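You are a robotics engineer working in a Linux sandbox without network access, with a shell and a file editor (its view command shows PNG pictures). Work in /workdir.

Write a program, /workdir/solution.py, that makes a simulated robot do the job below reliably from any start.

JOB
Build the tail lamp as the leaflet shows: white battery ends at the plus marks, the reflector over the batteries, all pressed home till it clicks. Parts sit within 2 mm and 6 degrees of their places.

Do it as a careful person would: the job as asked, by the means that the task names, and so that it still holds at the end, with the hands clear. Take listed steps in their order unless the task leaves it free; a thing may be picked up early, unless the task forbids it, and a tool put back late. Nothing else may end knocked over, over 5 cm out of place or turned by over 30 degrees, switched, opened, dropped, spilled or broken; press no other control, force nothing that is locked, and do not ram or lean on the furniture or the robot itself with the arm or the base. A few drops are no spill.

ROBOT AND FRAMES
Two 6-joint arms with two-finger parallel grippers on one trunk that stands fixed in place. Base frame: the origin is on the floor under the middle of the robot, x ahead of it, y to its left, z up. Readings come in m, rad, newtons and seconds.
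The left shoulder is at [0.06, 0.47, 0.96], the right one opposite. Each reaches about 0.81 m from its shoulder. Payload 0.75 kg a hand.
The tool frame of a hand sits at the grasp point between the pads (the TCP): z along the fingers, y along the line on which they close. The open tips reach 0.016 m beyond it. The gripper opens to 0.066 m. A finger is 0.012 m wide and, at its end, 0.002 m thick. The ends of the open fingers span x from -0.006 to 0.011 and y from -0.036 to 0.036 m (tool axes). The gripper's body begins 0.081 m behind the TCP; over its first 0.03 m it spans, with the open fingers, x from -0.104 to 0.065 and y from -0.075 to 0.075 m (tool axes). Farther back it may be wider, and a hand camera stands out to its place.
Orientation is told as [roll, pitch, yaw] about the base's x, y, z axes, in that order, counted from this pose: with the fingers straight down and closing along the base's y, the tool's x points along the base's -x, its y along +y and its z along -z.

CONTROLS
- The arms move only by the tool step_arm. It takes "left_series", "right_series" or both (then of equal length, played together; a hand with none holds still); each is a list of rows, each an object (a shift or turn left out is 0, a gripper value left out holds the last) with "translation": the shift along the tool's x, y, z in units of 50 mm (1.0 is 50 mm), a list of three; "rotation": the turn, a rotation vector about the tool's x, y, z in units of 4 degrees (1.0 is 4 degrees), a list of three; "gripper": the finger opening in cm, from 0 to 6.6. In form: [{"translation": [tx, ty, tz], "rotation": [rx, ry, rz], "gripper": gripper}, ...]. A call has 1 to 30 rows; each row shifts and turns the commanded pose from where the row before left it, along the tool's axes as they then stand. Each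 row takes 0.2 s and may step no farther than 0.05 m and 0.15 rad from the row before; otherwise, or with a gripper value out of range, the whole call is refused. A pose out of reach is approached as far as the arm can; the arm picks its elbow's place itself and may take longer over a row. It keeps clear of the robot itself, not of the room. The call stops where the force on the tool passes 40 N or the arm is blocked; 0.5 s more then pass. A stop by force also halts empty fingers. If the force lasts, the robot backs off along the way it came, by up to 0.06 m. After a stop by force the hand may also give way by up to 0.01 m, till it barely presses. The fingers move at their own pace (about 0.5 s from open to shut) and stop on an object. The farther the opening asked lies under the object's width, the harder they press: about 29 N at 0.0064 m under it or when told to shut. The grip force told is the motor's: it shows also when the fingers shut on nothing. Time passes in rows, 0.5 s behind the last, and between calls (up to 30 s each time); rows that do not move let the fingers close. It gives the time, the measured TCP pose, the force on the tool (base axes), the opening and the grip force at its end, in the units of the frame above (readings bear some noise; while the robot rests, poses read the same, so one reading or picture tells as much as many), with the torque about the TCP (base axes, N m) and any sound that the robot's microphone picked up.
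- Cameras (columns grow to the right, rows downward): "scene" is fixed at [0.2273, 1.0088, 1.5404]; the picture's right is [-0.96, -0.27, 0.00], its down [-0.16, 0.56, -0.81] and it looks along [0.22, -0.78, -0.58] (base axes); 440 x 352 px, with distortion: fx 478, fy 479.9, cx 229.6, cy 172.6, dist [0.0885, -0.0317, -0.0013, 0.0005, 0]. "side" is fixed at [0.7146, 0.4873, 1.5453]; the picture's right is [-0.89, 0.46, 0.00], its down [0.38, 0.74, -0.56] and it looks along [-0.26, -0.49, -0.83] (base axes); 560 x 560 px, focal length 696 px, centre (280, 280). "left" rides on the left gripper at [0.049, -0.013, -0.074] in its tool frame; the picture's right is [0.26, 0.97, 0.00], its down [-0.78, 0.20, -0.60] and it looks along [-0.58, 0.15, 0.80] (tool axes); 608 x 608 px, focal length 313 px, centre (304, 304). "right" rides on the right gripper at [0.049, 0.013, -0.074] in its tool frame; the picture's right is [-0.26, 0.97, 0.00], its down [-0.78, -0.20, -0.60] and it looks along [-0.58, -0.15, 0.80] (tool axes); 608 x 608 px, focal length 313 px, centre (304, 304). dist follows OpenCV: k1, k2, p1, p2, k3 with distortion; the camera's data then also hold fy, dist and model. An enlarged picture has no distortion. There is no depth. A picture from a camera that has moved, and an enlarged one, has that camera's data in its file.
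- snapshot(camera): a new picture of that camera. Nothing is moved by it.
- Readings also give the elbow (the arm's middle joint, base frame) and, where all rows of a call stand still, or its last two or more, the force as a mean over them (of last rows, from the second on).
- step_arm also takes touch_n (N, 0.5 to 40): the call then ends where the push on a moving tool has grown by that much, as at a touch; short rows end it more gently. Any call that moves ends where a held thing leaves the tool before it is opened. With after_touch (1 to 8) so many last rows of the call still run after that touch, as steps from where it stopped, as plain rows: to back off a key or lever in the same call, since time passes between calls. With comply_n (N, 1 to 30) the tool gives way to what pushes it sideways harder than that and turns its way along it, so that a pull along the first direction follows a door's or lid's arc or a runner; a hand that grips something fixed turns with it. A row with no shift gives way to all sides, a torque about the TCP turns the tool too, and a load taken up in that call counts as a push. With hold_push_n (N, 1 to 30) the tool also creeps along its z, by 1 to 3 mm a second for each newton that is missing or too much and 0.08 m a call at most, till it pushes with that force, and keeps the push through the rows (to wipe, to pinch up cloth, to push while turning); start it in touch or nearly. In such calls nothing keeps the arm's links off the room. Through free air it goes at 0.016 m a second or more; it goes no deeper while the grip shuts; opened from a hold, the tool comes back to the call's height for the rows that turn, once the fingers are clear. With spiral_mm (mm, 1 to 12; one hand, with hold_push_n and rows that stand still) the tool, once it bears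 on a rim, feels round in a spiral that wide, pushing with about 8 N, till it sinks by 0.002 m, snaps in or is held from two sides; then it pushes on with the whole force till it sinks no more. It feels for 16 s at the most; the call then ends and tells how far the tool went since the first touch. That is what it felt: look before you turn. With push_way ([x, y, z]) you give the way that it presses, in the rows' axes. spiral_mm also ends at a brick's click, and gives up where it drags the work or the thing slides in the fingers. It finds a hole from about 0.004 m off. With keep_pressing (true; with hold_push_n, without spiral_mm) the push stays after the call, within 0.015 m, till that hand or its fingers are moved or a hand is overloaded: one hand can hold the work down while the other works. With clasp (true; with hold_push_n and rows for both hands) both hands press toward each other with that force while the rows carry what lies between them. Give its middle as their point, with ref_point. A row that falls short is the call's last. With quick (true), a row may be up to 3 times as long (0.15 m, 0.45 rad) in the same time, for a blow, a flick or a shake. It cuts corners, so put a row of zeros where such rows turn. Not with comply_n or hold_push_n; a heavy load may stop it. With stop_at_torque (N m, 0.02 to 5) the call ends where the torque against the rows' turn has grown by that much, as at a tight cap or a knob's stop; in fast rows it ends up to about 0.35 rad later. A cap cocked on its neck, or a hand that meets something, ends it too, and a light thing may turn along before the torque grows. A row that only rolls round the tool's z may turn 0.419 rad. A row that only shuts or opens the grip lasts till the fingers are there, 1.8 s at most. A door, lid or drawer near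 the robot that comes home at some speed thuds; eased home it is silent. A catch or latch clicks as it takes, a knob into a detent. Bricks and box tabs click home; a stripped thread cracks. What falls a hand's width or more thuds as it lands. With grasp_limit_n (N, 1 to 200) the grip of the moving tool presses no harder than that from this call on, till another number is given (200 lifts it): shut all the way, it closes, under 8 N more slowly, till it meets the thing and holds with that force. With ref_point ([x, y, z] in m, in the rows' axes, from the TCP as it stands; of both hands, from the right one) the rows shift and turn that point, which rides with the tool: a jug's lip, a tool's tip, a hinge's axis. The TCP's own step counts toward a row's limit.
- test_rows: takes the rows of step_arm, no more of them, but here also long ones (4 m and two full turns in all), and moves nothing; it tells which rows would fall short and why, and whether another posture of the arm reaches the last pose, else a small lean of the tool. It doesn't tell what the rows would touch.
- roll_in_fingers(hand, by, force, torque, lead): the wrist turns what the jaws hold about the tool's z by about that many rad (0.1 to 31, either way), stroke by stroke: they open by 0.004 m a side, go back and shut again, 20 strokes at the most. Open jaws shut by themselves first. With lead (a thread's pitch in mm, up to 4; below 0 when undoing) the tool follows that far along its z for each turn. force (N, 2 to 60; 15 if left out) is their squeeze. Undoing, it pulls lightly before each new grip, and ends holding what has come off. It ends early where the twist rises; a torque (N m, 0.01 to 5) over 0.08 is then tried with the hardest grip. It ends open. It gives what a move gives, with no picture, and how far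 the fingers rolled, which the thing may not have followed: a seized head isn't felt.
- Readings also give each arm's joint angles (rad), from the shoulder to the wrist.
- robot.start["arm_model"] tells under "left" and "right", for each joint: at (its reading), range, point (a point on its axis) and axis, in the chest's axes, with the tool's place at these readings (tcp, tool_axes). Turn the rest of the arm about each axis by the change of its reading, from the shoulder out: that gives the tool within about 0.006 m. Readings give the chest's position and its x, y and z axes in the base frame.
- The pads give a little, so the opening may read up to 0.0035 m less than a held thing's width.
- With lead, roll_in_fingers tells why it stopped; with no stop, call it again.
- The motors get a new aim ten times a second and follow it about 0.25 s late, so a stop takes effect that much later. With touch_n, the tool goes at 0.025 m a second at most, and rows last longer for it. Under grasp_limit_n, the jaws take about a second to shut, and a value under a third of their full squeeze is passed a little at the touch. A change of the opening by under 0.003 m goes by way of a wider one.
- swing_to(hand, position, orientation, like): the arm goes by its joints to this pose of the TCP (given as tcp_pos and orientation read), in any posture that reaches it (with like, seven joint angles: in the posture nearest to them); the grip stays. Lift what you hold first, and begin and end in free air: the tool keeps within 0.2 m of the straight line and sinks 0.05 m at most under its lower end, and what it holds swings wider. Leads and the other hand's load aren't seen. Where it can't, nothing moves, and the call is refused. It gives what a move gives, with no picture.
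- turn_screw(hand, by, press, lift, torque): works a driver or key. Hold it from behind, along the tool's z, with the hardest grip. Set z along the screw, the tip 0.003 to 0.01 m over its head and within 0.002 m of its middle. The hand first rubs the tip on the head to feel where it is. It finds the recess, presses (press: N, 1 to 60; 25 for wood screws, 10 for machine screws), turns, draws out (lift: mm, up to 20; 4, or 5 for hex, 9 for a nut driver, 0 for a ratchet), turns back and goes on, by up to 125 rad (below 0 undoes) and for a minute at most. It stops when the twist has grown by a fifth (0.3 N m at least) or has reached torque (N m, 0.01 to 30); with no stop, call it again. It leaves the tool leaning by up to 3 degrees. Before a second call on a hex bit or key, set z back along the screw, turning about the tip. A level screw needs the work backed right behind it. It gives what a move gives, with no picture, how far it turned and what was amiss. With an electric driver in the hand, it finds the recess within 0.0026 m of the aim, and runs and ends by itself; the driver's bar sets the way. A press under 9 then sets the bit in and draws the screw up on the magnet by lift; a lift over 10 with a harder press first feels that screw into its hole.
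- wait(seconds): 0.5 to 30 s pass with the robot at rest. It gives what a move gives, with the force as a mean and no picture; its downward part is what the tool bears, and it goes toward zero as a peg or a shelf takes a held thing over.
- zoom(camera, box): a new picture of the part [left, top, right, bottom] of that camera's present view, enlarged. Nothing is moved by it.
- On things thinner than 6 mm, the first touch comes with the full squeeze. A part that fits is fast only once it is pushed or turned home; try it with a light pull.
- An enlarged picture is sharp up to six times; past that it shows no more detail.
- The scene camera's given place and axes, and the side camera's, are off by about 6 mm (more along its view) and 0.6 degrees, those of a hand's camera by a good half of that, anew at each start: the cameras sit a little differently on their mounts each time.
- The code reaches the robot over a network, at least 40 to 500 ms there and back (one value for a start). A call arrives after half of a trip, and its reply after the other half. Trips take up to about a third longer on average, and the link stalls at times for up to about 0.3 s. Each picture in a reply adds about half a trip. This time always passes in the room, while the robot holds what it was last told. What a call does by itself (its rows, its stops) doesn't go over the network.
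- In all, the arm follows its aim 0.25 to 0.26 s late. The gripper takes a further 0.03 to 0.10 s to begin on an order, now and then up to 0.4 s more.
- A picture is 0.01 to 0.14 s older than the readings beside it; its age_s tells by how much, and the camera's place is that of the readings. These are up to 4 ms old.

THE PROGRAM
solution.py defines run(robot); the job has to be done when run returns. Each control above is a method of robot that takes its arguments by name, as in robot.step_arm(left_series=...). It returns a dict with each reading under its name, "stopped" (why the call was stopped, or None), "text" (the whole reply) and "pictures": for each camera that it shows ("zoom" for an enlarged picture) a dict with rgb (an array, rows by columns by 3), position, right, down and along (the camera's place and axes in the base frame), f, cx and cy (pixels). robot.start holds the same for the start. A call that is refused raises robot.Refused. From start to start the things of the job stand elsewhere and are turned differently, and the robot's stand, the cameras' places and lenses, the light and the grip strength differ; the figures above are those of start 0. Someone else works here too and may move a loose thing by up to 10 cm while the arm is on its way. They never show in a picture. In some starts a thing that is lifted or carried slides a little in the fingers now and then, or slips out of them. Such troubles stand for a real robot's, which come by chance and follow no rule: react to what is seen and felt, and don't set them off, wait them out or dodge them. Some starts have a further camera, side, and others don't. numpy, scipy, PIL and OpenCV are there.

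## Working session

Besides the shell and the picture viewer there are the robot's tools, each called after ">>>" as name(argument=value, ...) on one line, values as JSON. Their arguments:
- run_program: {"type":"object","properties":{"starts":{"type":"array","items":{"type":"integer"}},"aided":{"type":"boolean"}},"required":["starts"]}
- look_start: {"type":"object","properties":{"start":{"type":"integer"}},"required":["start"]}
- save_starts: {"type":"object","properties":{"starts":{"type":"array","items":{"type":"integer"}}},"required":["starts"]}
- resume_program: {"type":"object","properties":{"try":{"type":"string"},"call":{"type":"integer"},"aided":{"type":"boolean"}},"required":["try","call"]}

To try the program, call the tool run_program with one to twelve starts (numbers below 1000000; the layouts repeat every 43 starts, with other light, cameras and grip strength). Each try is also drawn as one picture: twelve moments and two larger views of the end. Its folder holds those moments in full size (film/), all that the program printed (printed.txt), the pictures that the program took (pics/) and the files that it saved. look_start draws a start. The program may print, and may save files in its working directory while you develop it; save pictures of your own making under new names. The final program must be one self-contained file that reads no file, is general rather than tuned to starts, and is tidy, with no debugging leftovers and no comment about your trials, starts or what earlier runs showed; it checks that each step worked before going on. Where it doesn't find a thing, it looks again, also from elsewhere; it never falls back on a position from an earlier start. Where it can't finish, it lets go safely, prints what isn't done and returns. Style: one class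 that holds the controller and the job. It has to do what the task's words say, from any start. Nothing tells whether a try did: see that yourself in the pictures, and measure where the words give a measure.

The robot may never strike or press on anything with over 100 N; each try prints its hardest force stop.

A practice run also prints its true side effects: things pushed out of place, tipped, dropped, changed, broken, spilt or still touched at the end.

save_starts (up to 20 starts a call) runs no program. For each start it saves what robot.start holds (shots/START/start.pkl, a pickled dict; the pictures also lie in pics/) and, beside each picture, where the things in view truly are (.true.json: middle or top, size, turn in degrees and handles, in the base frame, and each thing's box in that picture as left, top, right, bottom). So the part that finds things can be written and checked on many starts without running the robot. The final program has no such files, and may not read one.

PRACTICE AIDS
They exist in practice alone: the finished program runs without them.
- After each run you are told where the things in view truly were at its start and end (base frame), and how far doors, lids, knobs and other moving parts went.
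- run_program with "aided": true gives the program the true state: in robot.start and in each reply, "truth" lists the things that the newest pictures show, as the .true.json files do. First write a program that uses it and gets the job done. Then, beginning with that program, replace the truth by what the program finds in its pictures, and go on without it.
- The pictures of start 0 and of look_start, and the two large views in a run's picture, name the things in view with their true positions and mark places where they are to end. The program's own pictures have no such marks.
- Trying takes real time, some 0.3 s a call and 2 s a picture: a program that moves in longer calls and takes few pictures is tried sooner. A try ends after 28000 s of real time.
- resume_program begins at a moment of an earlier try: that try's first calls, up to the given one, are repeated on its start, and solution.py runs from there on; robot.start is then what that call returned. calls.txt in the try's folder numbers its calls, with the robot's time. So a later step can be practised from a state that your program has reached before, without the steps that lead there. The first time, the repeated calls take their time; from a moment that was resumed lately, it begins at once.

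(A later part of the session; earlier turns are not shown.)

```bash
cd /workdir && ls && wc -l src/*.py && cat mk.sh && cat ed.py && cat exp/log.py
```

```text
Tall.pkl
Tb.pkl
Tb2.pkl
an1.py
an2.py
bias.py
build.py
dev.py
ed.py
exp
fing.pkl
kerr.py
kin.py
lay.py
lst.py
m_base.py
m_base2.py
m_fing.py
m_fing2.py
m_fing3.py
m_fing4.py
m_parts.py
mk.sh
mont.py
pics
reach.py
rect.py
runs
shots
sm.py
solution.py
src
src_v1
src_v2
src_v3
src_v4
src_v5
start0
sv.py
t1.py
t10.py
t11.py
t12.py
t13.py
t14.py
t15.py
t16.py
t2.py
t3.py
t4.py
t5.py
t6.py
t7.py
t8.py
t9.py
tab.pkl
v
   92 src/arms.py
   65 src/calib.py
   84 src/find.py
  129 src/fit.py
   67 src/geom.py
  921 src/job.py
  124 src/parts.py
  128 src/plan.py
  102 src/shapes.py
 1712 total
#!/bin/bash
cd /workdir && python3 build.py geom shapes fit arms parts find calib plan job "$@" && python3 -c "import solution"
def sub(path,old,new,count=1):
    s=open(path).read(); assert s.count(old)>=1,(path,old); assert count!=1 or s.count(old)==1,(path,old,s.count(old)); open(path,'w').write(s.replace(old,new))
A='src/arms.py'; P='src/plan.py'; J='src/job.py'; L='exp/log.py'; K='src/parts.py'; F='src/find.py'
import pickle,time,traceback
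np.set_printoptions(precision=1,suppress=True,linewidth=200)
SC=np.array([MM]*3+[DEG]*3)
NAMES={'lamp base':'base','red lens':'lens','white seal':'seal','circuit board':'circuit board','red reflector':'reflector','mirror block':'mirror block','green battery':'battery'}
D=SimpleNamespace(n=0,fits=[],clock=0,truth={},pic=0,save=True,limit=750,raw=[],b=None)
def draw(view,items,gam=0.65):
    im=np.ascontiguousarray((255*(view.rgb[...,::-1]/255.)**gam).astype('uint8'))
    cols=[(0,255,0),(255,0,255),(255,255,0),(0,255,255),(255,0,0)]
    for k,it in enumerate(items):
        rows,_=visible_edges(view,it[0],it[1],it[2])
        for u in project(view,carry(it[1],rows[:,:3])):
            cv2.circle(im,(int(u[0]*16),int(u[1]*16)),9,cols[k%5],-1,cv2.LINE_AA,4)
    return im
class Counted:
    def __init__(s,robot): s.r=robot; s.start=robot.start; s.Refused=robot.Refused
    def __getattr__(s,k):
        f=getattr(s.r,k)
        def g(**a):
            D.n+=1
            if D.n>D.limit: raise SystemError('call limit')
            r=f(**a); D.clock=r.get('clock',D.clock); D.reply=r
            if r.get('truth'): D.truth=r['truth']
            for key in r:
                if 'out of reach' in key: print('      [call',D.n,'SHORT',r[key],']')
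            if r.get('heard') or r.get('stopped'): print('      [call',D.n,'heard',r.get('heard'),'stopped',r.get('stopped'),']')
            return r
        return g
_best_fit=best_fit
def best_fit(view,form,guess,spread,covers=(),tries=1):
    f=_best_fit(view,form,guess,spread,covers,tries); D.fits.append((view,form,f,covers,guess)); return f
def P(T): return 'None' if T is None else '(%.0f %.0f %.1f %.0f°)'%(*(T[:3,3]*1000),yaw_of(T)/DEG)
def fits_text(tag,save=True):
    out=' '.join('%.2f/%d%s'%(f.score,f.count,twist(inv(g)@f.T)/SC) for v,form,f,c,g in D.fits)
    if D.fits and save and D.save:
        v=D.fits[-1][0]; best={}
        for vv,form,f,c,g in D.fits:
            if vv is v and (id(form) not in best or merit(f)>merit(best[id(form)][0])): best[id(form)]=(f,form,c)
        cv2.imwrite(f'd{D.n:04d}_{tag}.jpg'.replace(' ','_'),draw(v,[(form,f.T,c) for f,form,c in best.values()]),[1,80])
    D.fits.clear(); return out
def hook(name,before=None,after=None):
    old=getattr(LampBuilder,name)
    def new(self,*a,**k):
        if before: before(self,*a,**k)
        r='raised'
        try:
            r=old(self,*a,**k); return r
        finally:
            if after: after(self,r,*a,**k)
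    setattr(LampBuilder,name,new)
def say(*a): print(f'{D.n:4d}',*a)
def gtext(g): return 'x%.0f yaw%.0f lean%.0f heel%.0f w%.0f'%(g.point[0,3]/MM,yaw_of(g.tool)/DEG,np.degrees(np.arcsin(-g.tool[2,0])),np.degrees(np.arcsin(g.tool[2,1])),g.width/MM)
hook('find_fingertips',after=lambda b,r,arm,v:say(' eye',arm.name,fits_text('eye',False)))
hook('candidates',after=lambda b,r,arm,v,part,lenient:(lambda t:D.fits.clear() or (t and say('  cand',part.name,t,'|',' '.join('%s%.2f'%(P(c.pose),c.worth) for c in r if r!='raised'))))(' '.join('%.2f/%d'%(x[2].score,x[2].count) for x in D.fits)))
hook('survey',before=lambda b:setattr(D,'missing',[p for p in b.parts if p.pose is None]),after=lambda b,r:D.missing and say('SURVEY',' '.join(p.name+P(p.pose) for p in D.missing),'table %.1f'%(b.table/MM),'clock',D.clock))
hook('next_move',after=lambda b,r:r!='raised' and r and say('MOVE',r[0].name,r[1].name,gtext(r[2]),'from',P(r[3]),'to',P(r[4]),'clock',D.clock))
hook('sight',after=lambda b,r,arm,part,far:say('  sight',part.name,'far' if far else 'near',r,fits_text('sight_'+part.name),P(part.pose)))
def _mh(b,r,arm,view=None):
    if view is None: say('  held',fits_text('held'),'width %.1f'%(arm.width/MM))
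hook('measure_held',after=_mh)
def _cmp(b,r,arm,far=False):
    rel=twist(inv(b.lamp.pose@b.steps[0].seat)@b.tool(arm)@arm.held.grip)/SC if arm.held and b.lamp.pose is not None else None
    say('  cmp',fits_text('cmp'),'REL',rel)
hook('compare',after=_cmp)
def _home(b,r,arm,goal,point,tol,tries=10,joints=None):
    if D.n>D.n0: say('   home',r,D.n-D.n0,b.miss_of(arm,goal,point)[0]/SC,'q3 %.2f'%arm.q[2])
hook('home_in',before=lambda b,*a:setattr(D,'n0',D.n),after=_home)
hook('grip',after=lambda b,r,arm,o,*a:say('   grip %.1f -> %.1f'%(o/MM,arm.width/MM)))
def _bd(b,r,arm,force,point):
    say('   bear',force,'z %.1f'%((b.tool(arm)@point)[2,3]/MM),np.array(D.reply[arm.name+'_force']))
hook('bear_down',after=_bd)
hook('lower',after=lambda b,r,arm,step,*a:arm.held and say('  lowered',b.off_seat(arm,step)))
def _lie(b,r,arm,part,step):
    sc=' '.join('%.2f'%x[2].score for x in D.fits); fits_text('lie')
    say('  LIE',part.name,twist(inv(b.lamp.pose@step.seat)@part.pose)/SC,'tip',carry(inv(b.lamp.pose)@b.tool(arm),TIP)/MM,sc,P(b.lamp.pose))
hook('lie_of',after=_lie)
hook('shove',before=lambda b,arm,*s:setattr(D,'tip0',carry(inv(b.lamp.pose)@b.tool(arm),TIP)/MM),after=lambda b,r,arm,*s:say('     shove',np.array(s).ravel(),'from',D.tip0,'to',carry(inv(b.lamp.pose)@b.tool(arm),TIP)/MM))
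hook('put_down',before=lambda b,arm,place:say(' put_down',P(place)))
hook('seat_seen',after=lambda b,r,arm,part,step,h:say('  seat_seen',fits_text('seating'),'OFF',r if r is None or isinstance(r,str) else twist(inv(step.seat)@r)/SC))
hook('fit_in',after=lambda b,r,*a:say(' FIT_IN',r,'seated',b.seated is not None,'clock',D.clock))
hook('draw_nearer',before=lambda b,arm,part,pull,end:say('PULL',part.name,arm.name,gtext(pull),P(part.pose),P(end)))
def _rel(b,arm):
    return twist(inv(b.lamp.pose@b.steps[0].seat)@b.tool(arm)@arm.held.grip)/SC if arm.held and b.lamp.pose is not None and b.steps else None
def _fo(b,r,arm,path,opening=None,speed=25*MM,touching=False):
    if arm.held and b.steps and touching and speed<=3*MM and b.lamp.pose is not None and abs(_rel(b,arm)[0])<15: say('      rel',_rel(b,arm),'F',np.array(D.reply[arm.name+'_force']),'want',(path[-1]-D.q0)*1e3,'got',(arm.q-D.q0)*1e3)
    elif not arm.held and touching: say('      tip',carry(b.tool(arm),TIP)/MM,'F',np.array(D.reply[arm.name+'_force']))
hook('follow',before=lambda b,arm,*a,**k:setattr(D,'q0',arm.q.copy()),after=_fo)
hook('widen_ground',after=lambda b,r,l:say('GROUND',b.ground.min(0)/MM,b.ground.max(0)/MM))
hook('drive',before=lambda b,arm,*a,**k:setattr(D,'pre',(arm.aim.copy(),arm.q.copy())),after=lambda b,r,arm,aims,*a,**k:D.raw.append((D.n,arm.index,D.pre,np.array(aims),arm.q.copy(),arm.lag.copy(),D.reply[arm.name+'_force'],D.reply[arm.name+'_wrist_torque'])))
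def run(robot):
    import sys; out=sys.stdout; sys.stdout=open('log.txt','w',buffering=1)
    b=D.b=LampBuilder(Counted(robot))
    try: b.build()
    except Exception: print(traceback.format_exc())
    say('END clock',D.clock)
    pickle.dump((robot.start['arm_model'],D.raw),open('raw.pkl','wb'))
    sys.stdout.close(); sys.stdout=out
    print(''.join([l for l in open('log.txt') if l.startswith(('Giving','Not done','The lamp','Traceback'))]),'troubles',open('log.txt').read().count('Trouble'))
```

```bash
cd /workdir && cat src/job.py
```

```text
from plan import *

# ---------------------------------------------------------------- the controller and the job

STIFFNESS = np.array([43, 265, 227, 10, 37, 10])  # N m per rad
SAG = np.array([0, 12, 6, 3.3, 3.3, 0]) / STIFFNESS  # rad per m of lever
FRICTION = np.array([4, 12, 9, 1, 1, 4]) * 1e-3  # rad that a sliding joint trails its aim
SCATTER = np.array([1.5, 3, 4, 2, 3.5, 3]) * 1e-3  # rad round the place where it comes to rest
RUN_UP = np.array([6, 8, 10, 12, 14, 14]) * 1e-3  # rad that make sure that it breaks loose
SWING, LIFT, NOD = 0, 1, 4  # the shoulder's two joints and the wrist's pitch
CARRY_HEIGHT = 50 * MM
FULL_GRIP, LIGHT_GRIP = 200, 3  # N
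ROUND_RING = 64 * MM  # the opening that leaves the seal or the lens loose between the fingers
WORK_AREA = np.array([[0.1, -0.4], [0.74, 0.45]])
# Where the hands look from: the arm, its fingertips' x and y (mm) and its lean (degrees).
LOOKOUTS = [[(0, 300, 170, -4), (0, 370, 170, 4), (0, 440, 170, 12), (1, 300, -90, -4), (1, 370, -90, 4), (1, 440, -90, 12)],
            [(1, 250, -190, -8), (1, 360, -200, 0), (1, 460, -180, 14), (1, 370, -60, 8),
             (0, 250, 70, -8), (0, 370, 80, 8), (0, 330, 290, 0), (0, 450, 260, 14)]]


def lifted(T, height):
    return pose(z=height) @ T


def apart(a, b):
    return np.linalg.norm(a[:2, 3] - b[:2, 3])


def turn_between(a, b):
    return abs(wrap(yaw_of(a) - yaw_of(b)))


def in_units(tolerance, miss):
    """A miss in units of a tolerance: six sizes, or six allowed deviations as columns."""
    return np.linalg.solve(np.diag(tolerance) if tolerance.ndim == 1 else tolerance, miss)


def gripper_row(opening):
    return {"gripper": float(np.clip(opening * 100, 0, 6.6))}


class LampBuilder:
    def __init__(self, robot):
        self.robot = robot
        start = robot.start
        chest = frame(np.array(start["chest axes"]).T, start["chest position"])
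        self.arms = [
            SimpleNamespace(name=name, index=index, chain=chain_of(start["arm_model"][name], chest), errors=np.zeros(18),
                            lag=np.c_[np.zeros(6), SAG, FRICTION], lens=view_of(start["pictures"][name]),
                            lag_doubt=np.array([np.diag([4e-3, 0.3 * s, 0.3 * f + 1e-3]) ** 2 for s, f in zip(SAG, FRICTION)]),
                            held=None, parked=False, eye_fits=[])
            for index, name in enumerate(("left", "right"))]
        self.parts = [SimpleNamespace(name=name, kind=KINDS[name], pose=None, spot=None, home=None, fallen=False)
                      for name in ["base"] + [s.name for s in STEPS]]
        self.lamp = self.parts[0]
        self.steps = list(STEPS)
        self.table = TABLE_GUESS
        self.sightings, self.boards, self.ground = [], {}, np.zeros((0, 2))
        self.failed_grasps = []
        self.landmark = None
        self.seated = None  # the pose in the lamp of the present step's part, once it is home
        self.note(start)
        for arm in self.arms:
            arm.aim = arm.q.copy()
            arm.eye = arm.given_eye = inv(forward(arm.chain, arm.q)[0]) @ arm.lens.read

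    # ------------------------------------------------------------ moving

    def note(self, reply):
        for arm in self.arms:
            turn = Rotation.from_euler("xyz", reply[f"{arm.name}_orientation"]).as_matrix()
            q = np.array(reply[f"{arm.name}_joint angles"])[JOINTS]
            T, moves = forward(arm.chain, q)
            miss = gap(frame(turn @ TOOL_DOWN, reply[f"{arm.name}_tcp_pos"]), T)
            weight = np.array([15, 15, 15, 1, 1, 1]) ** 2
            arm.q = q + np.linalg.solve(moves.T * weight @ moves + np.eye(6), moves.T * weight @ miss)
            arm.width = reply[f"{arm.name}_width"]
        if self.steps and self.steps[0].clicks and any(sound in str(reply.get("heard")) for sound in ("snap", "click")):
            self.seated = self.steps[0].seat

    def play(self, arm, rows, **options):
        """Run rows on one arm. Returns whether it was neither stopped nor fell short."""
        reply = self.robot.step_arm(**{f"{arm.name}_series": rows}, **options)
        self.note(reply)
        halted = reply["stopped"] or f"{arm.name} hand out of reach" in reply["text"]
        if halted:
            arm.aim = self.aim_for(arm, arm.q)
            arm.lag_doubt[:, 0, 0] += 1e-4
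        return not halted

    def check_hold(self, arm):
        part = arm.held
        if part and arm.width < max(part.grasp.width - 5 * MM, 0.5 * MM):
            here, places = self.tool(arm) @ part.grip, [part.home]
            if part is not self.lamp and self.lamp.pose is not None:
                places.append(self.lamp.pose @ self.steps[0].seat @ shift(z=self.steps[0].entry / 2))
            part.pose = next((place for place in places if apart(here, place) < 10 * MM), None)
            arm.held, part.fallen = None, part is not self.lamp
            raise RuntimeError(f"the {part.name} is not in the fingers")

    def tool(self, arm):
        return true_tool(arm, arm.q)[0]

    def lag_terms(self, arm, q, ways):
        """What a joint's lag behind its aim grows with: a bias, the weight's lever and the way it slides."""
        return np.c_[np.ones(6), forward(arm.chain, q)[1][2], ways]

    def aim_for(self, arm, q, ways=np.zeros(6)):
        return q + (arm.lag * self.lag_terms(arm, q, ways)).sum(1)

    def drive(self, arm, aims, opening=None, speed=25 * MM):
        """Lead the joints' aims through the given angles. Returns whether nothing stopped the arm."""
        path = [arm.aim]
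        for aim in aims:
            change = aim - path[-1]
            moves = forward(arm.chain, aim)[1] @ change
            count = max(np.linalg.norm(moves[:3]) / speed, np.linalg.norm(moves[3:]) / 0.1, np.abs(change).max() / 0.1)
            path += list(np.linspace(path[-1], aim, int(count) + 2)[1:])
        poses = [forward(arm.chain, aim)[0] for aim in path + path[-1:]]
        steps = [twist(inv(a) @ b) for a, b in zip(poses, poses[1:])]
        rows = [{"translation": (s[:3] / (50 * MM)).tolist(), "rotation": (s[3:] / (4 * DEG)).tolist()} for s in steps]
        if opening is not None:
            rows[0].update(gripper_row(opening))
        arm.parked = False
        for first in range(0, len(rows), 30):
            free = self.play(arm, rows[first:first + 30])
            if free:
                arm.aim = path[min(first + 30, len(path) - 1)]
            self.check_hold(arm)
            if not free:
                return False
        return True

    def follow(self, arm, path, opening=None, speed=25 * MM, touching=False):
        """Take the joints along a path and, in free air, learn how far they trail their aims."""
        changes = np.diff([arm.q, *path], axis=0)
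        ways = np.sign(changes) * (np.abs(changes) > 1e-3)
        aims = [self.aim_for(arm, q, way) for q, way in zip([arm.q, *path], [ways[0], *ways])]
        arm.lag_doubt[:, 0, 0] += (5e-4 + min(0.01 * np.abs(path[-1] - arm.q).max(), 4e-3)) ** 2
        if not self.drive(arm, aims, opening, speed):
            return False
        terms = self.lag_terms(arm, arm.q, ways[-1])
        for j in np.flatnonzero(ways[-1] * (not touching)):
            spread = arm.lag_doubt[j] @ terms[j]
            gain = spread / (terms[j] @ spread + SCATTER[j] ** 2)
            arm.lag[j] += gain * np.clip(arm.aim[j] - arm.q[j] - arm.lag[j] @ terms[j], -0.02, 0.02)
            arm.lag_doubt[j] -= np.outer(gain, spread)
        return True

    def miss_of(self, arm, goal, point):
        """How far a point of the tool (its pose in the tool frame) is from its goal, in the goal's axes."""
        T, moves = true_tool(arm, arm.q)
        here, back = T @ point, np.kron(np.eye(2), goal[:3, :3].T)
        moves = moves[:, :6]
        moves[:3] += np.cross(moves[3:].T, here[:3, 3] - T[:3, 3]).T
        return back @ gap(goal, here), back @ moves

    def is_at(self, arm, goal, point, tolerance):
        return np.all(np.abs(in_units(tolerance, self.miss_of(arm, goal, point)[0])) < 1)

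    def nudge(self, arm, goal, point, tolerance, joints=None):
        """Correct a small miss with as few joints as will do, since each one that moves adds scatter.

        Where the joints are given, the move may touch something and is slow."""
        miss, moves = self.miss_of(arm, goal, point)
        lifts = (goal[:3, :3] @ moves[:3])[2]
        miss, moves = in_units(tolerance, miss), in_units(tolerance, moves)
        choices = []
        for bits in [sum(1 << j for j in joints)] if joints else range(1, 64):
            used = (bits >> np.arange(6)) & 1
            slope = moves * used
            change = np.linalg.solve(slope.T @ slope + 30 * np.eye(6), slope.T @ miss)
            choices.append((((miss - slope @ change) ** 2).sum() + 0.03 * ((slope * SCATTER) ** 2).sum() + 0.1 * used.sum(),
                            bits, change))
        change = min(choices)[2]
        change /= max(np.abs(change).max() / 0.08, 1)
        ways = np.sign(np.where(np.abs(lifts) > 0.1, -lifts, change)) * (change != 0)
        run_up = np.where(change * ways > RUN_UP, 0, ways * (np.minimum(change * ways, 0) - RUN_UP))
        path = [arm.q + run_up, arm.q + change]
        return self.follow(arm, path if run_up.any() else path[1:], speed=(3 if joints else 5) * MM, touching=bool(joints))

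    def home_in(self, arm, goal, point, tolerance, tries=10, joints=None):
        """Nudge until the readings put a point of the tool at its goal, or the arm has been halted twice."""
        halts = 0
        for _ in range(tries):
            if halts == 2 or self.is_at(arm, goal, point, tolerance):
                break
            halts += not self.nudge(arm, goal, point, tolerance, joints)
        return self.is_at(arm, goal, point, tolerance)

    def bear_down(self, arm, force, point):
        """Aim so that a point of the tool pushes straight down with a force."""
        here = pose(*(self.tool(arm) @ point)[:3, 3])
        lifts = self.miss_of(arm, here, point)[1][2]
        rest = self.aim_for(arm, arm.q, -np.sign(lifts) * (np.abs(lifts) > 0.1))
        return self.drive(arm, [rest - force * lifts / STIFFNESS], speed=3 * MM)

    def relax(self, arm):
        self.drive(arm, [self.aim_for(arm, arm.q)], speed=6 * MM)

    def grip(self, arm, opening, force=FULL_GRIP):
        self.play(arm, [gripper_row(opening)] + [{}] * (2 if force == FULL_GRIP else 5), grasp_limit_n=force)

    def joints(self, arm, goal):
        q = read_joints(arm, goal)
        if q is None:
            raise RuntimeError(f"a pose is out of the {arm.name} arm's reach")
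        return q

    def glide(self, arm, goal, opening=None, speed=8 * MM, touching=False):
        """Move the tool along a short, nearly straight way."""
        q = self.joints(arm, goal)
        if np.abs(q - arm.q).max() > 1:
            return self.travel(arm, goal, opening)
        return self.follow(arm, [q], opening, speed, touching)

    def raised(self, arm, q, height):
        """Joint angles with the tool higher up: straight above if that is in reach, else by the shoulder alone."""
        T, moves = true_tool(arm, q)
        above = read_joints(arm, lifted(T, height))
        return above if above is not None and np.abs(above - q).max() < 1 else q + np.eye(6)[LIFT] * height / moves[2, LIFT]

    def rise(self, arm, height):
        self.follow(arm, [self.raised(arm, arm.q, height)], speed=6 * MM, touching=True)

    def travel(self, arm, goal, opening=None):
        """Move the tool to a pose by a way that stays above the things on the table."""
        points = hand_points(arm.width)
        if arm.held:
            points = np.vstack([points, carry(arm.held.grip, corners(arm.held.kind))])

        def high(q):
            x, _, z = carry(true_tool(arm, q)[0], points).T
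            front, _, top = arm.chain.trunk
            lack = (np.where(x < front + 15 * MM, top + 10 * MM, self.table + CARRY_HEIGHT) - z).max()
            return self.raised(arm, q, lack) if lack > 0 else q

        end = self.joints(arm, goal)
        for _ in range(2):
            first, last = high(arm.q), high(end)
            way = [high(q) for q in np.linspace(first, last, int(np.abs(last - first).max() / 0.15) + 2)] + [end]
            way = [q for q, before in zip(way, [arm.q] + way) if np.abs(q - before).max() > 5e-3]
            if self.follow(arm, way or [end], opening) or self.is_at(arm, goal, np.eye(4), doubt(10, 10, 4, 4)):
                return True
            self.rise(arm, 20 * MM)
        raise RuntimeError(f"the {arm.name} arm was halted on its way")

    def park(self, arm):
        if not arm.parked:
            self.travel(arm, pinch(250, 400 * (1 - 2 * arm.index), 950, np.pi))
            arm.parked = True

    def make_room(self, arm):
        self.park(self.arms[1 - arm.index])

    # ------------------------------------------------------------ seeing

    def picture(self, arm, points=None):
        """A new view of a hand's camera, enlarged round the given points (camera frame)."""
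        if points is not None:
            lens = arm.lens
            pixels = np.clip(project(lens, points), 0, lens.size)
            low, high = pixels.min(0), pixels.max(0)
            side = int(np.clip((high - low).max() + 30, 110, lens.size.min()))
            left, top = np.clip((low + high - side) / 2, 0, lens.size - side).astype(int).tolist()
            if side < 0.85 * lens.size.min():
                box = [left, top, left + side, top + side]
                return view_of(self.robot.zoom(camera=arm.name, box=box)["pictures"]["zoom"])
        return view_of(self.robot.snapshot(camera=arm.name)["pictures"][arm.name])

    def find_fingertips(self, arm, view):
        """Measure where the hand's camera truly sits from the open fingers that it shows."""
        fingers = moved(shape([fingers_shape(arm.width).edges], []), inv(arm.given_eye))
        arm.eye_fits.append(best_fit(view, fingers, np.eye(4), np.array([2.5, 2.5, 4.5, 5, 5, 5]) * MM, tries=14))
        arm.eye = arm.given_eye @ inv(max(arm.eye_fits, key=merit).T)

    def camera(self, arm):
        return self.tool(arm) @ arm.eye

    def covers(self, arm, with_held=True):
        """The solids of the fingers and of what they hold, in the camera's frame."""
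        solids = moved(fingers_shape(arm.width), inv(arm.eye)).solids
        if arm.held and with_held:
            solids += moved(arm.held.kind.form, inv(arm.eye) @ arm.held.grip).solids
        return solids

    def levels(self, part):
        """The heights over the table at which a part may lie flat."""
        return [level * MM for level in ([BOARDS[part.name][0]] if part.name in BOARDS else []) + [-part.kind.foot]]

    def record(self, arm, q, part, fit):
        """Keep a sighting of a resting part, in place of any from the same posture."""
        if part.spot is None:
            T = true_tool(arm, q)[0] @ arm.eye @ fit.T
            level = min(self.levels(part), key=lambda height: abs(T[2, 3] - self.table - height))
< truncated lines 296-624 >
...m)) @ part.pose)
        across = np.abs(held.tool[:3, 1]) > 0.7
        part.grip = inv(held.tool) @ untwist(slid * np.r_[~across, across])
        self.grip(arm, 0)
        if abs(arm.width - held.width + MM) > 3 * MM or arm.width < 0.5 * MM:
            part.spot = None
            raise RuntimeError(f"the fingers didn't close on the {part.name}")
        arm.held, part.home, part.grasp, part.spot, part.plainness = part, part.pose, held, None, None
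        self.rise(arm, 25 * MM)
        self.measure_held(arm)

    def draw_nearer(self, arm, part, pull, end):
        """Slide a part over the table with the closed fingertips pressed on its top."""
        way, point = end[:3, 3] - part.pose[:3, 3], inv(pull.tool) @ pull.point
        start = part.pose @ pull.point
        self.glide(arm, lifted(start, 8 * MM) @ inv(point), 0)
        self.home_in(arm, lifted(start, 8 * MM), point, doubt(1.5, 3, 3, 3), 4)
        self.touch_down(arm, start, point, 17 * MM)
        start = lifted(start, (self.tool(arm) @ point - start)[2, 3] - 12 * MM)
        path = [self.joints(arm, pose(*share * way) @ start @ inv(point)) for share in np.linspace(0, 1, 5)]
        self.follow(arm, path, speed=6 * MM, touching=True)
        part.pose, part.spot = pose(*way) @ part.pose, None
        self.relax(arm)
        self.rise(arm, 25 * MM)
        self.look_at(arm, part, pull.tool)

    def is_on_lamp(self, part, margin=0.0):
        return part is not self.lamp and clearance(part.pose[:3, 3], [(self.lamp.pose, self.lamp.kind.half, 0)]) < margin

    def release(self, arm, opening):
        self.relax(arm)
        if arm.held:
            arm.held.pose, arm.held = self.tool(arm) @ arm.held.grip, None
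        self.grip(arm, opening)

    def lift_off(self, arm):
        self.rise(arm, 22 * MM)
        self.follow(arm, [self.raised(arm, arm.q, 25 * MM)], WIDE_OPEN)

    def let_go(self, arm, room):
        """Open the fingers by some room and lift them off."""
        self.release(arm, arm.held.grasp.width + room)
        self.lift_off(arm)

    def put_down(self, arm, place):
        part = arm.held
        self.travel(arm, lifted(place, 14 * MM) @ inv(part.grip))
        self.measure_held(arm)
        self.home_in(arm, lifted(place, 7 * MM), part.grip, doubt(1.5, 2.5, 1.5, 2), 6)
        self.touch_down(arm, place, part.grip, 9 * MM)
        self.let_go(arm, 10 * MM)
        part.pose = pose(*part.pose[:2, 3], place[2, 3], yaw_of(part.pose))
        if not self.sight(arm, part, far=True):
            part.pose = None

    def approach(self, arm, step):
        """Measure the held part against the lamp and bring it over its seat, at a safe height."""
        self.compare(arm, far=True)
        self.home_in(arm, self.lamp.pose @ step.seat @ shift(z=step.entry + 14), arm.held.grip, doubt(2.5, 14, 2, 2), 4)

    def off_seat(self, arm, step):
        """The held part's shift (mm) from its seat."""
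        return -self.miss_of(arm, self.lamp.pose @ step.seat, arm.held.grip)[0][:3] / MM

    def lower(self, arm, step, seat, hover, depth):
        """Line the held part up at a height (mm) over what guides it, and lower it to a depth under that.

        The shoulder alone lowers it, along an arc from which it can't stray."""
        part, lamp = arm.held, self.lamp
        arc = self.miss_of(arm, lamp.pose @ seat, part.grip)[1][:, LIFT]
        arc /= arc[2]

        def goal():
            return lamp.pose @ seat @ shift(*arc[:2] * 3.5, step.entry + hover)

        edges = np.r_[[0.75 if step.ring else 0.45] * 2, 0.7 * step.play]
        turns = np.minimum(edges / np.r_[part.kind.half[::-1], part.kind.half.max()], 1.2 * DEG)
        within = np.diag(np.r_[step.play * MM, step.play * MM, 0, turns])
        within[:, 2] = arc * 2.2 * MM
        self.glide(arm, lifted(goal(), MM) @ inv(part.grip), speed=4 * MM)
        for _ in range(5):
            self.home_in(arm, goal(), part.grip, within)
            self.compare(arm)
            if self.is_at(arm, goal(), part.grip, 1.3 * within):
                break
        turn = (step.entry - depth - self.off_seat(arm, step)[2]) * MM / true_tool(arm, arm.q)[1][2, LIFT]
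        self.follow(arm, [arm.q + turn * np.eye(6)[LIFT]], speed=1.5 * MM, touching=True)

    def press_till_click(self, arm, point):
        for force in (6, 12, 19):
            if self.seated is None:
                self.bear_down(arm, force, point)

    def fit_inside(self, arm, step):
        """Lower the held part into its seat and press it home. Later tries aim off along the line of sight."""
        part = arm.held
        sightline = unit((inv(part.grip) @ arm.eye)[:2, 3])
        for off in (0, 0, 1.5, -1.5, 0, 3, -3):
            self.approach(arm, step)
            seat = step.seat @ shift(*off * step.play * sightline)
            self.lower(arm, step, seat, 3.5, 4)
            if 3 < self.off_seat(arm, step)[2] < step.entry - 1.5:
                self.follow(arm, [self.joints(arm, self.lamp.pose @ seat @ inv(part.grip))], speed=1.5 * MM, touching=True)
            self.compare(arm, far=True)
            x, y, height = self.off_seat(arm, step)
            if height < max(step.entry - 1.8, 3) and max(abs(x), abs(y)) < 1.8:
                if step.clicks:
                    self.press_till_click(arm, part.grip)
                else:
                    self.bear_down(arm, 10, part.grip)
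                self.relax(arm)
                if not step.clicks and self.seat_seen(arm, part, step, step.entry - 1.2) is not None:
                    break
            if self.seated is not None:
                break
            self.rise(arm, (step.entry + 12 - min(height, step.entry)) * MM)
        else:
            raise RuntimeError(f"the {part.name} didn't go home")
        self.let_go(arm, 1.5 * MM if part.name == "circuit board" else 6 * MM)
        if not step.clicks:
            self.seated = self.seat_seen(arm, part, step, 3.5)

    def shove(self, arm, *shifts):
        """Take the fingertips through shifts (mm) along the lamp's axes, by the two joints that hardly change their height."""
        here = frame(self.lamp.pose[:3, :3], carry(self.tool(arm), TIP))
        joints = np.eye(6)[:, [SWING, NOD]]
        slope = self.miss_of(arm, here, pose(*TIP))[1][:2] @ joints
        self.follow(arm, [arm.q + joints @ np.linalg.solve(slope, way) * MM for way in shifts], speed=3 * MM, touching=True)

    def beside_ring(self, arm, part, step):
        """Bring the open fingertips to the height of a ring on the lamp. Returns the shift (mm) to their place on it."""
        height, play = step.ring.reach
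        goal = self.lamp.pose @ shift(part.grasp.point[0, 3] / MM, 0, height)
        self.home_in(arm, goal, pose(*TIP), doubt(100, play, 1e5, 1e5), 4, [LIFT])
        return self.miss_of(arm, goal, pose(*TIP))[0][:2] / MM

    def fit_round(self, arm, step):
        """Lay the held ring on the lamp's wall, a little toward one end, and let it fall round the wall.

        Swept sideways between the open fingers, it drops at that end. Drawn along, it drops at the other."""
        part = arm.held
        self.approach(arm, step)
        self.lower(arm, step, step.seat @ shift(-2.5), 5, 1.5)
        self.release(arm, ROUND_RING)
        for side in (1, -1, 1, -1):
            middle = self.beside_ring(arm, part, step)
            self.shove(arm, *(middle + [0, side * y] for y in (9, -9, -3)))
            x, height, pitch = self.lie_of(arm, part, step)
            if abs(pitch) > step.ring.slant:
                self.beside_ring(arm, part, step)
                self.grip(arm, 0, LIGHT_GRIP)
                before = self.tool(arm)
                self.shove(arm, [-np.sign(pitch) * np.clip(abs(x) + 5, 7, 11), 0])
                part.pose = self.tool(arm) @ inv(before) @ part.pose
                self.grip(arm, ROUND_RING)
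                x, height, pitch = self.lie_of(arm, part, step)
            if abs(pitch) < step.ring.slant and height < step.entry - 1.2:
                self.finish_ring(arm, part, step)
            if self.seated is not None:
                break
        self.lift_off(arm)

    def finish_ring(self, arm, part, step):
        """Press the lens till it clicks, or look from higher up whether the seal is down all round."""
        if step.clicks:
            self.beside_ring(arm, part, step)
            self.grip(arm, 0)
            self.press_till_click(arm, inv(self.tool(arm)) @ part.pose)
            self.release(arm, ROUND_RING)
            return
        low = arm.q
        self.lift_off(arm)
        self.seated = self.seat_seen(arm, part, step, 3.5)
        if self.seated is None:
            self.follow(arm, [self.raised(arm, low, 10 * MM), low], ROUND_RING, 4 * MM, touching=True)

    def lie_of(self, arm, part, step):
        """Look how a loose ring lies on the lamp. Returns its shift along the lamp, its height (mm) and its pitch."""
        lamp, camera, covers = self.lamp, self.camera(arm), self.covers(arm)
        guess = inv(camera) @ lamp.pose
        view = self.picture(arm, carry(guess @ step.seat, corners(part.kind, 12)))
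        fit = best_fit(view, part.kind.form, inv(camera) @ part.pose, doubt(5, 2.5, 3, 2.5), covers, 14)
        if fit.score < 0.3:
            raise RuntimeError(f"the {part.name} can't be made out on the lamp")
        lie, solids = inv(guess) @ fit.T, moved(part.kind.form, fit.T).solids
        guess = guess @ pose(*lie[:2, 3], 0, yaw_of(lie))
        if part.name == "lens":
            body, plain = best_fit(view, self.landmark, guess, doubt(3, 0.3, 0.1, 1), covers + solids[1:], 10), 0.2
        else:
            body, plain = best_fit(view, lamp.kind.form, guess, doubt(3, 1, 0.5, 1.5), covers + solids, 10), 0.28
        lamp.pose, lamp.spot, part.pose = camera @ (body.T if body.score > plain else guess), None, camera @ fit.T
        x, _, height, _, pitch, _ = twist(inv(lamp.pose @ step.seat) @ part.pose)
        return x / MM, height / MM, pitch

    def fit_in(self, arm, step):
        self.travel(arm, self.lamp.pose @ step.seat @ shift(z=step.entry + 14) @ inv(arm.held.grip))
        (self.fit_round if step.ring else self.fit_inside)(arm, step)
        if self.seated is None:
            raise RuntimeError(f"the {step.name} is not down in its place")

    def seat_seen(self, arm, part, step, height):
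        """A part's pose in the lamp, if it is seen in its place with no corner above a height (mm); else None."""
        lamp, camera, covers, form = self.lamp, self.camera(arm), self.covers(arm, False), part.kind.form
        guess = inv(camera) @ lamp.pose
        view = self.picture(arm, carry(guess, corners(lamp.kind, 8)))
        body = best_fit(view, lamp.kind.form, guess, doubt(3.5, 1.5, 0.8, 2), covers + moved(form, guess @ step.seat).solids, 8)
        covers, seat = covers + moved(lamp.kind.form, body.T).solids, body.T @ step.seat
        fit = max((best_fit(view, form, seat @ shift(z=z), doubt(1, 1.5, 2, 1), covers, 4)
                   for z in np.linspace(0, step.entry, 3)), key=merit)
        if fit.score < part.kind.sharpness or body.score < 0.28:
            return None
        lamp.pose, lamp.spot, part.pose, part.spot, part.grip = camera @ body.T, None, camera @ fit.T, None, arm.eye @ fit.T
        off = np.abs(carry(inv(seat) @ fit.T, corners(part.kind)) - corners(part.kind)).max(0)
        if np.any(off > np.array([2.5, 2.5, height]) * MM):
            return None
        return inv(body.T) @ best_fit(view, form, seat, doubt(0.7, 0.15, 0.2, 1.2), covers).T

    # ------------------------------------------------------------ the job

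    def advance(self):
        """Make one move: fit the next part, or bring it or the lamp to a better place first."""
        self.survey()
        move, step = self.next_move(), self.steps[0]
        far = self.parts[1] if move else max(self.parts[:2], key=self.remoteness)
        pull = self.best_pull(far) if not move or self.remoteness(far) > 2 else None
        if pull:
            if self.look_at(pull[0], far, pull[1].tool):
                self.draw_nearer(pull[0], far, *pull[1:])
            return
        if not move:
            raise LookupError(f"there is no way to bring the {step.name} and the lamp together")
        part, arm, held, taken, target = move
        if turn_between(taken, part.pose) > np.pi / 2:
            part.pose, part.spot = taken, None
        self.failed_grasps.append((arm, held))
        if (target is not None or self.look_at(arm, self.lamp, step.seat @ held.tool)) and self.look_at(arm, part, held.tool):
            if part is not self.lamp and not step.clicks and apart(part.pose, self.lamp.pose @ step.seat) < 5 * MM:
                self.seated = self.seat_seen(arm, part, step, 3.5)
                if self.seated is not None:
                    return
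            self.pick(arm, part, held)
            if target is None:
                self.fit_in(arm, step)
            else:
                self.put_down(arm, target)
        self.failed_grasps.pop()

    def free_hand(self, arm):
        """Put back what a hand holds, unless it has clicked home, and lift the hand off."""
        if arm.held and self.seated is None:
            self.attempt(self.put_down, arm, arm.held.home)
        if arm.held:
            self.let_go(arm, 10 * MM)
        elif not arm.parked:
            self.relax(arm)
            self.grip(arm, max(arm.width + 8 * MM, 30 * MM))
            self.rise(arm, 30 * MM)

    def attempt(self, action, *arguments):
        """Do something that may go wrong. Returns whether it went well."""
        try:
            action(*arguments)
            return True
        except (RuntimeError, ValueError, self.robot.Refused) as trouble:
            print(f"Trouble: {trouble}.")
            return False

    def do_step(self):
        """Work on the next step till it is done."""
        part, troubles = self.parts[1], 0
        self.failed_grasps, self.seated = [], None
        for _ in range(18):
            if not self.attempt(self.advance):
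                troubles += 1
                for arm in self.arms:
                    self.attempt(self.free_hand, arm)
            if self.seated is not None or troubles > 9:
                break
        if self.seated is None:
            raise LookupError(f"the {part.name} could not be fitted")
        self.lamp.kind = with_part(self.lamp.kind, part.name, self.seated)
        if part.name == "mirror block":
            self.landmark = moved(part.kind.form, self.seated)
        del self.steps[0], self.parts[1]

    def build(self):
        try:
            while self.steps:
                self.do_step()
        except LookupError as trouble:
            print(f"Giving up: {trouble}.")
        for arm in self.arms:
            self.attempt(self.park, arm)
        print(f"Not done: {', '.join(step.name for step in self.steps)}." if self.steps else "The lamp is built.")


def run(robot):
    LampBuilder(robot).build()
```

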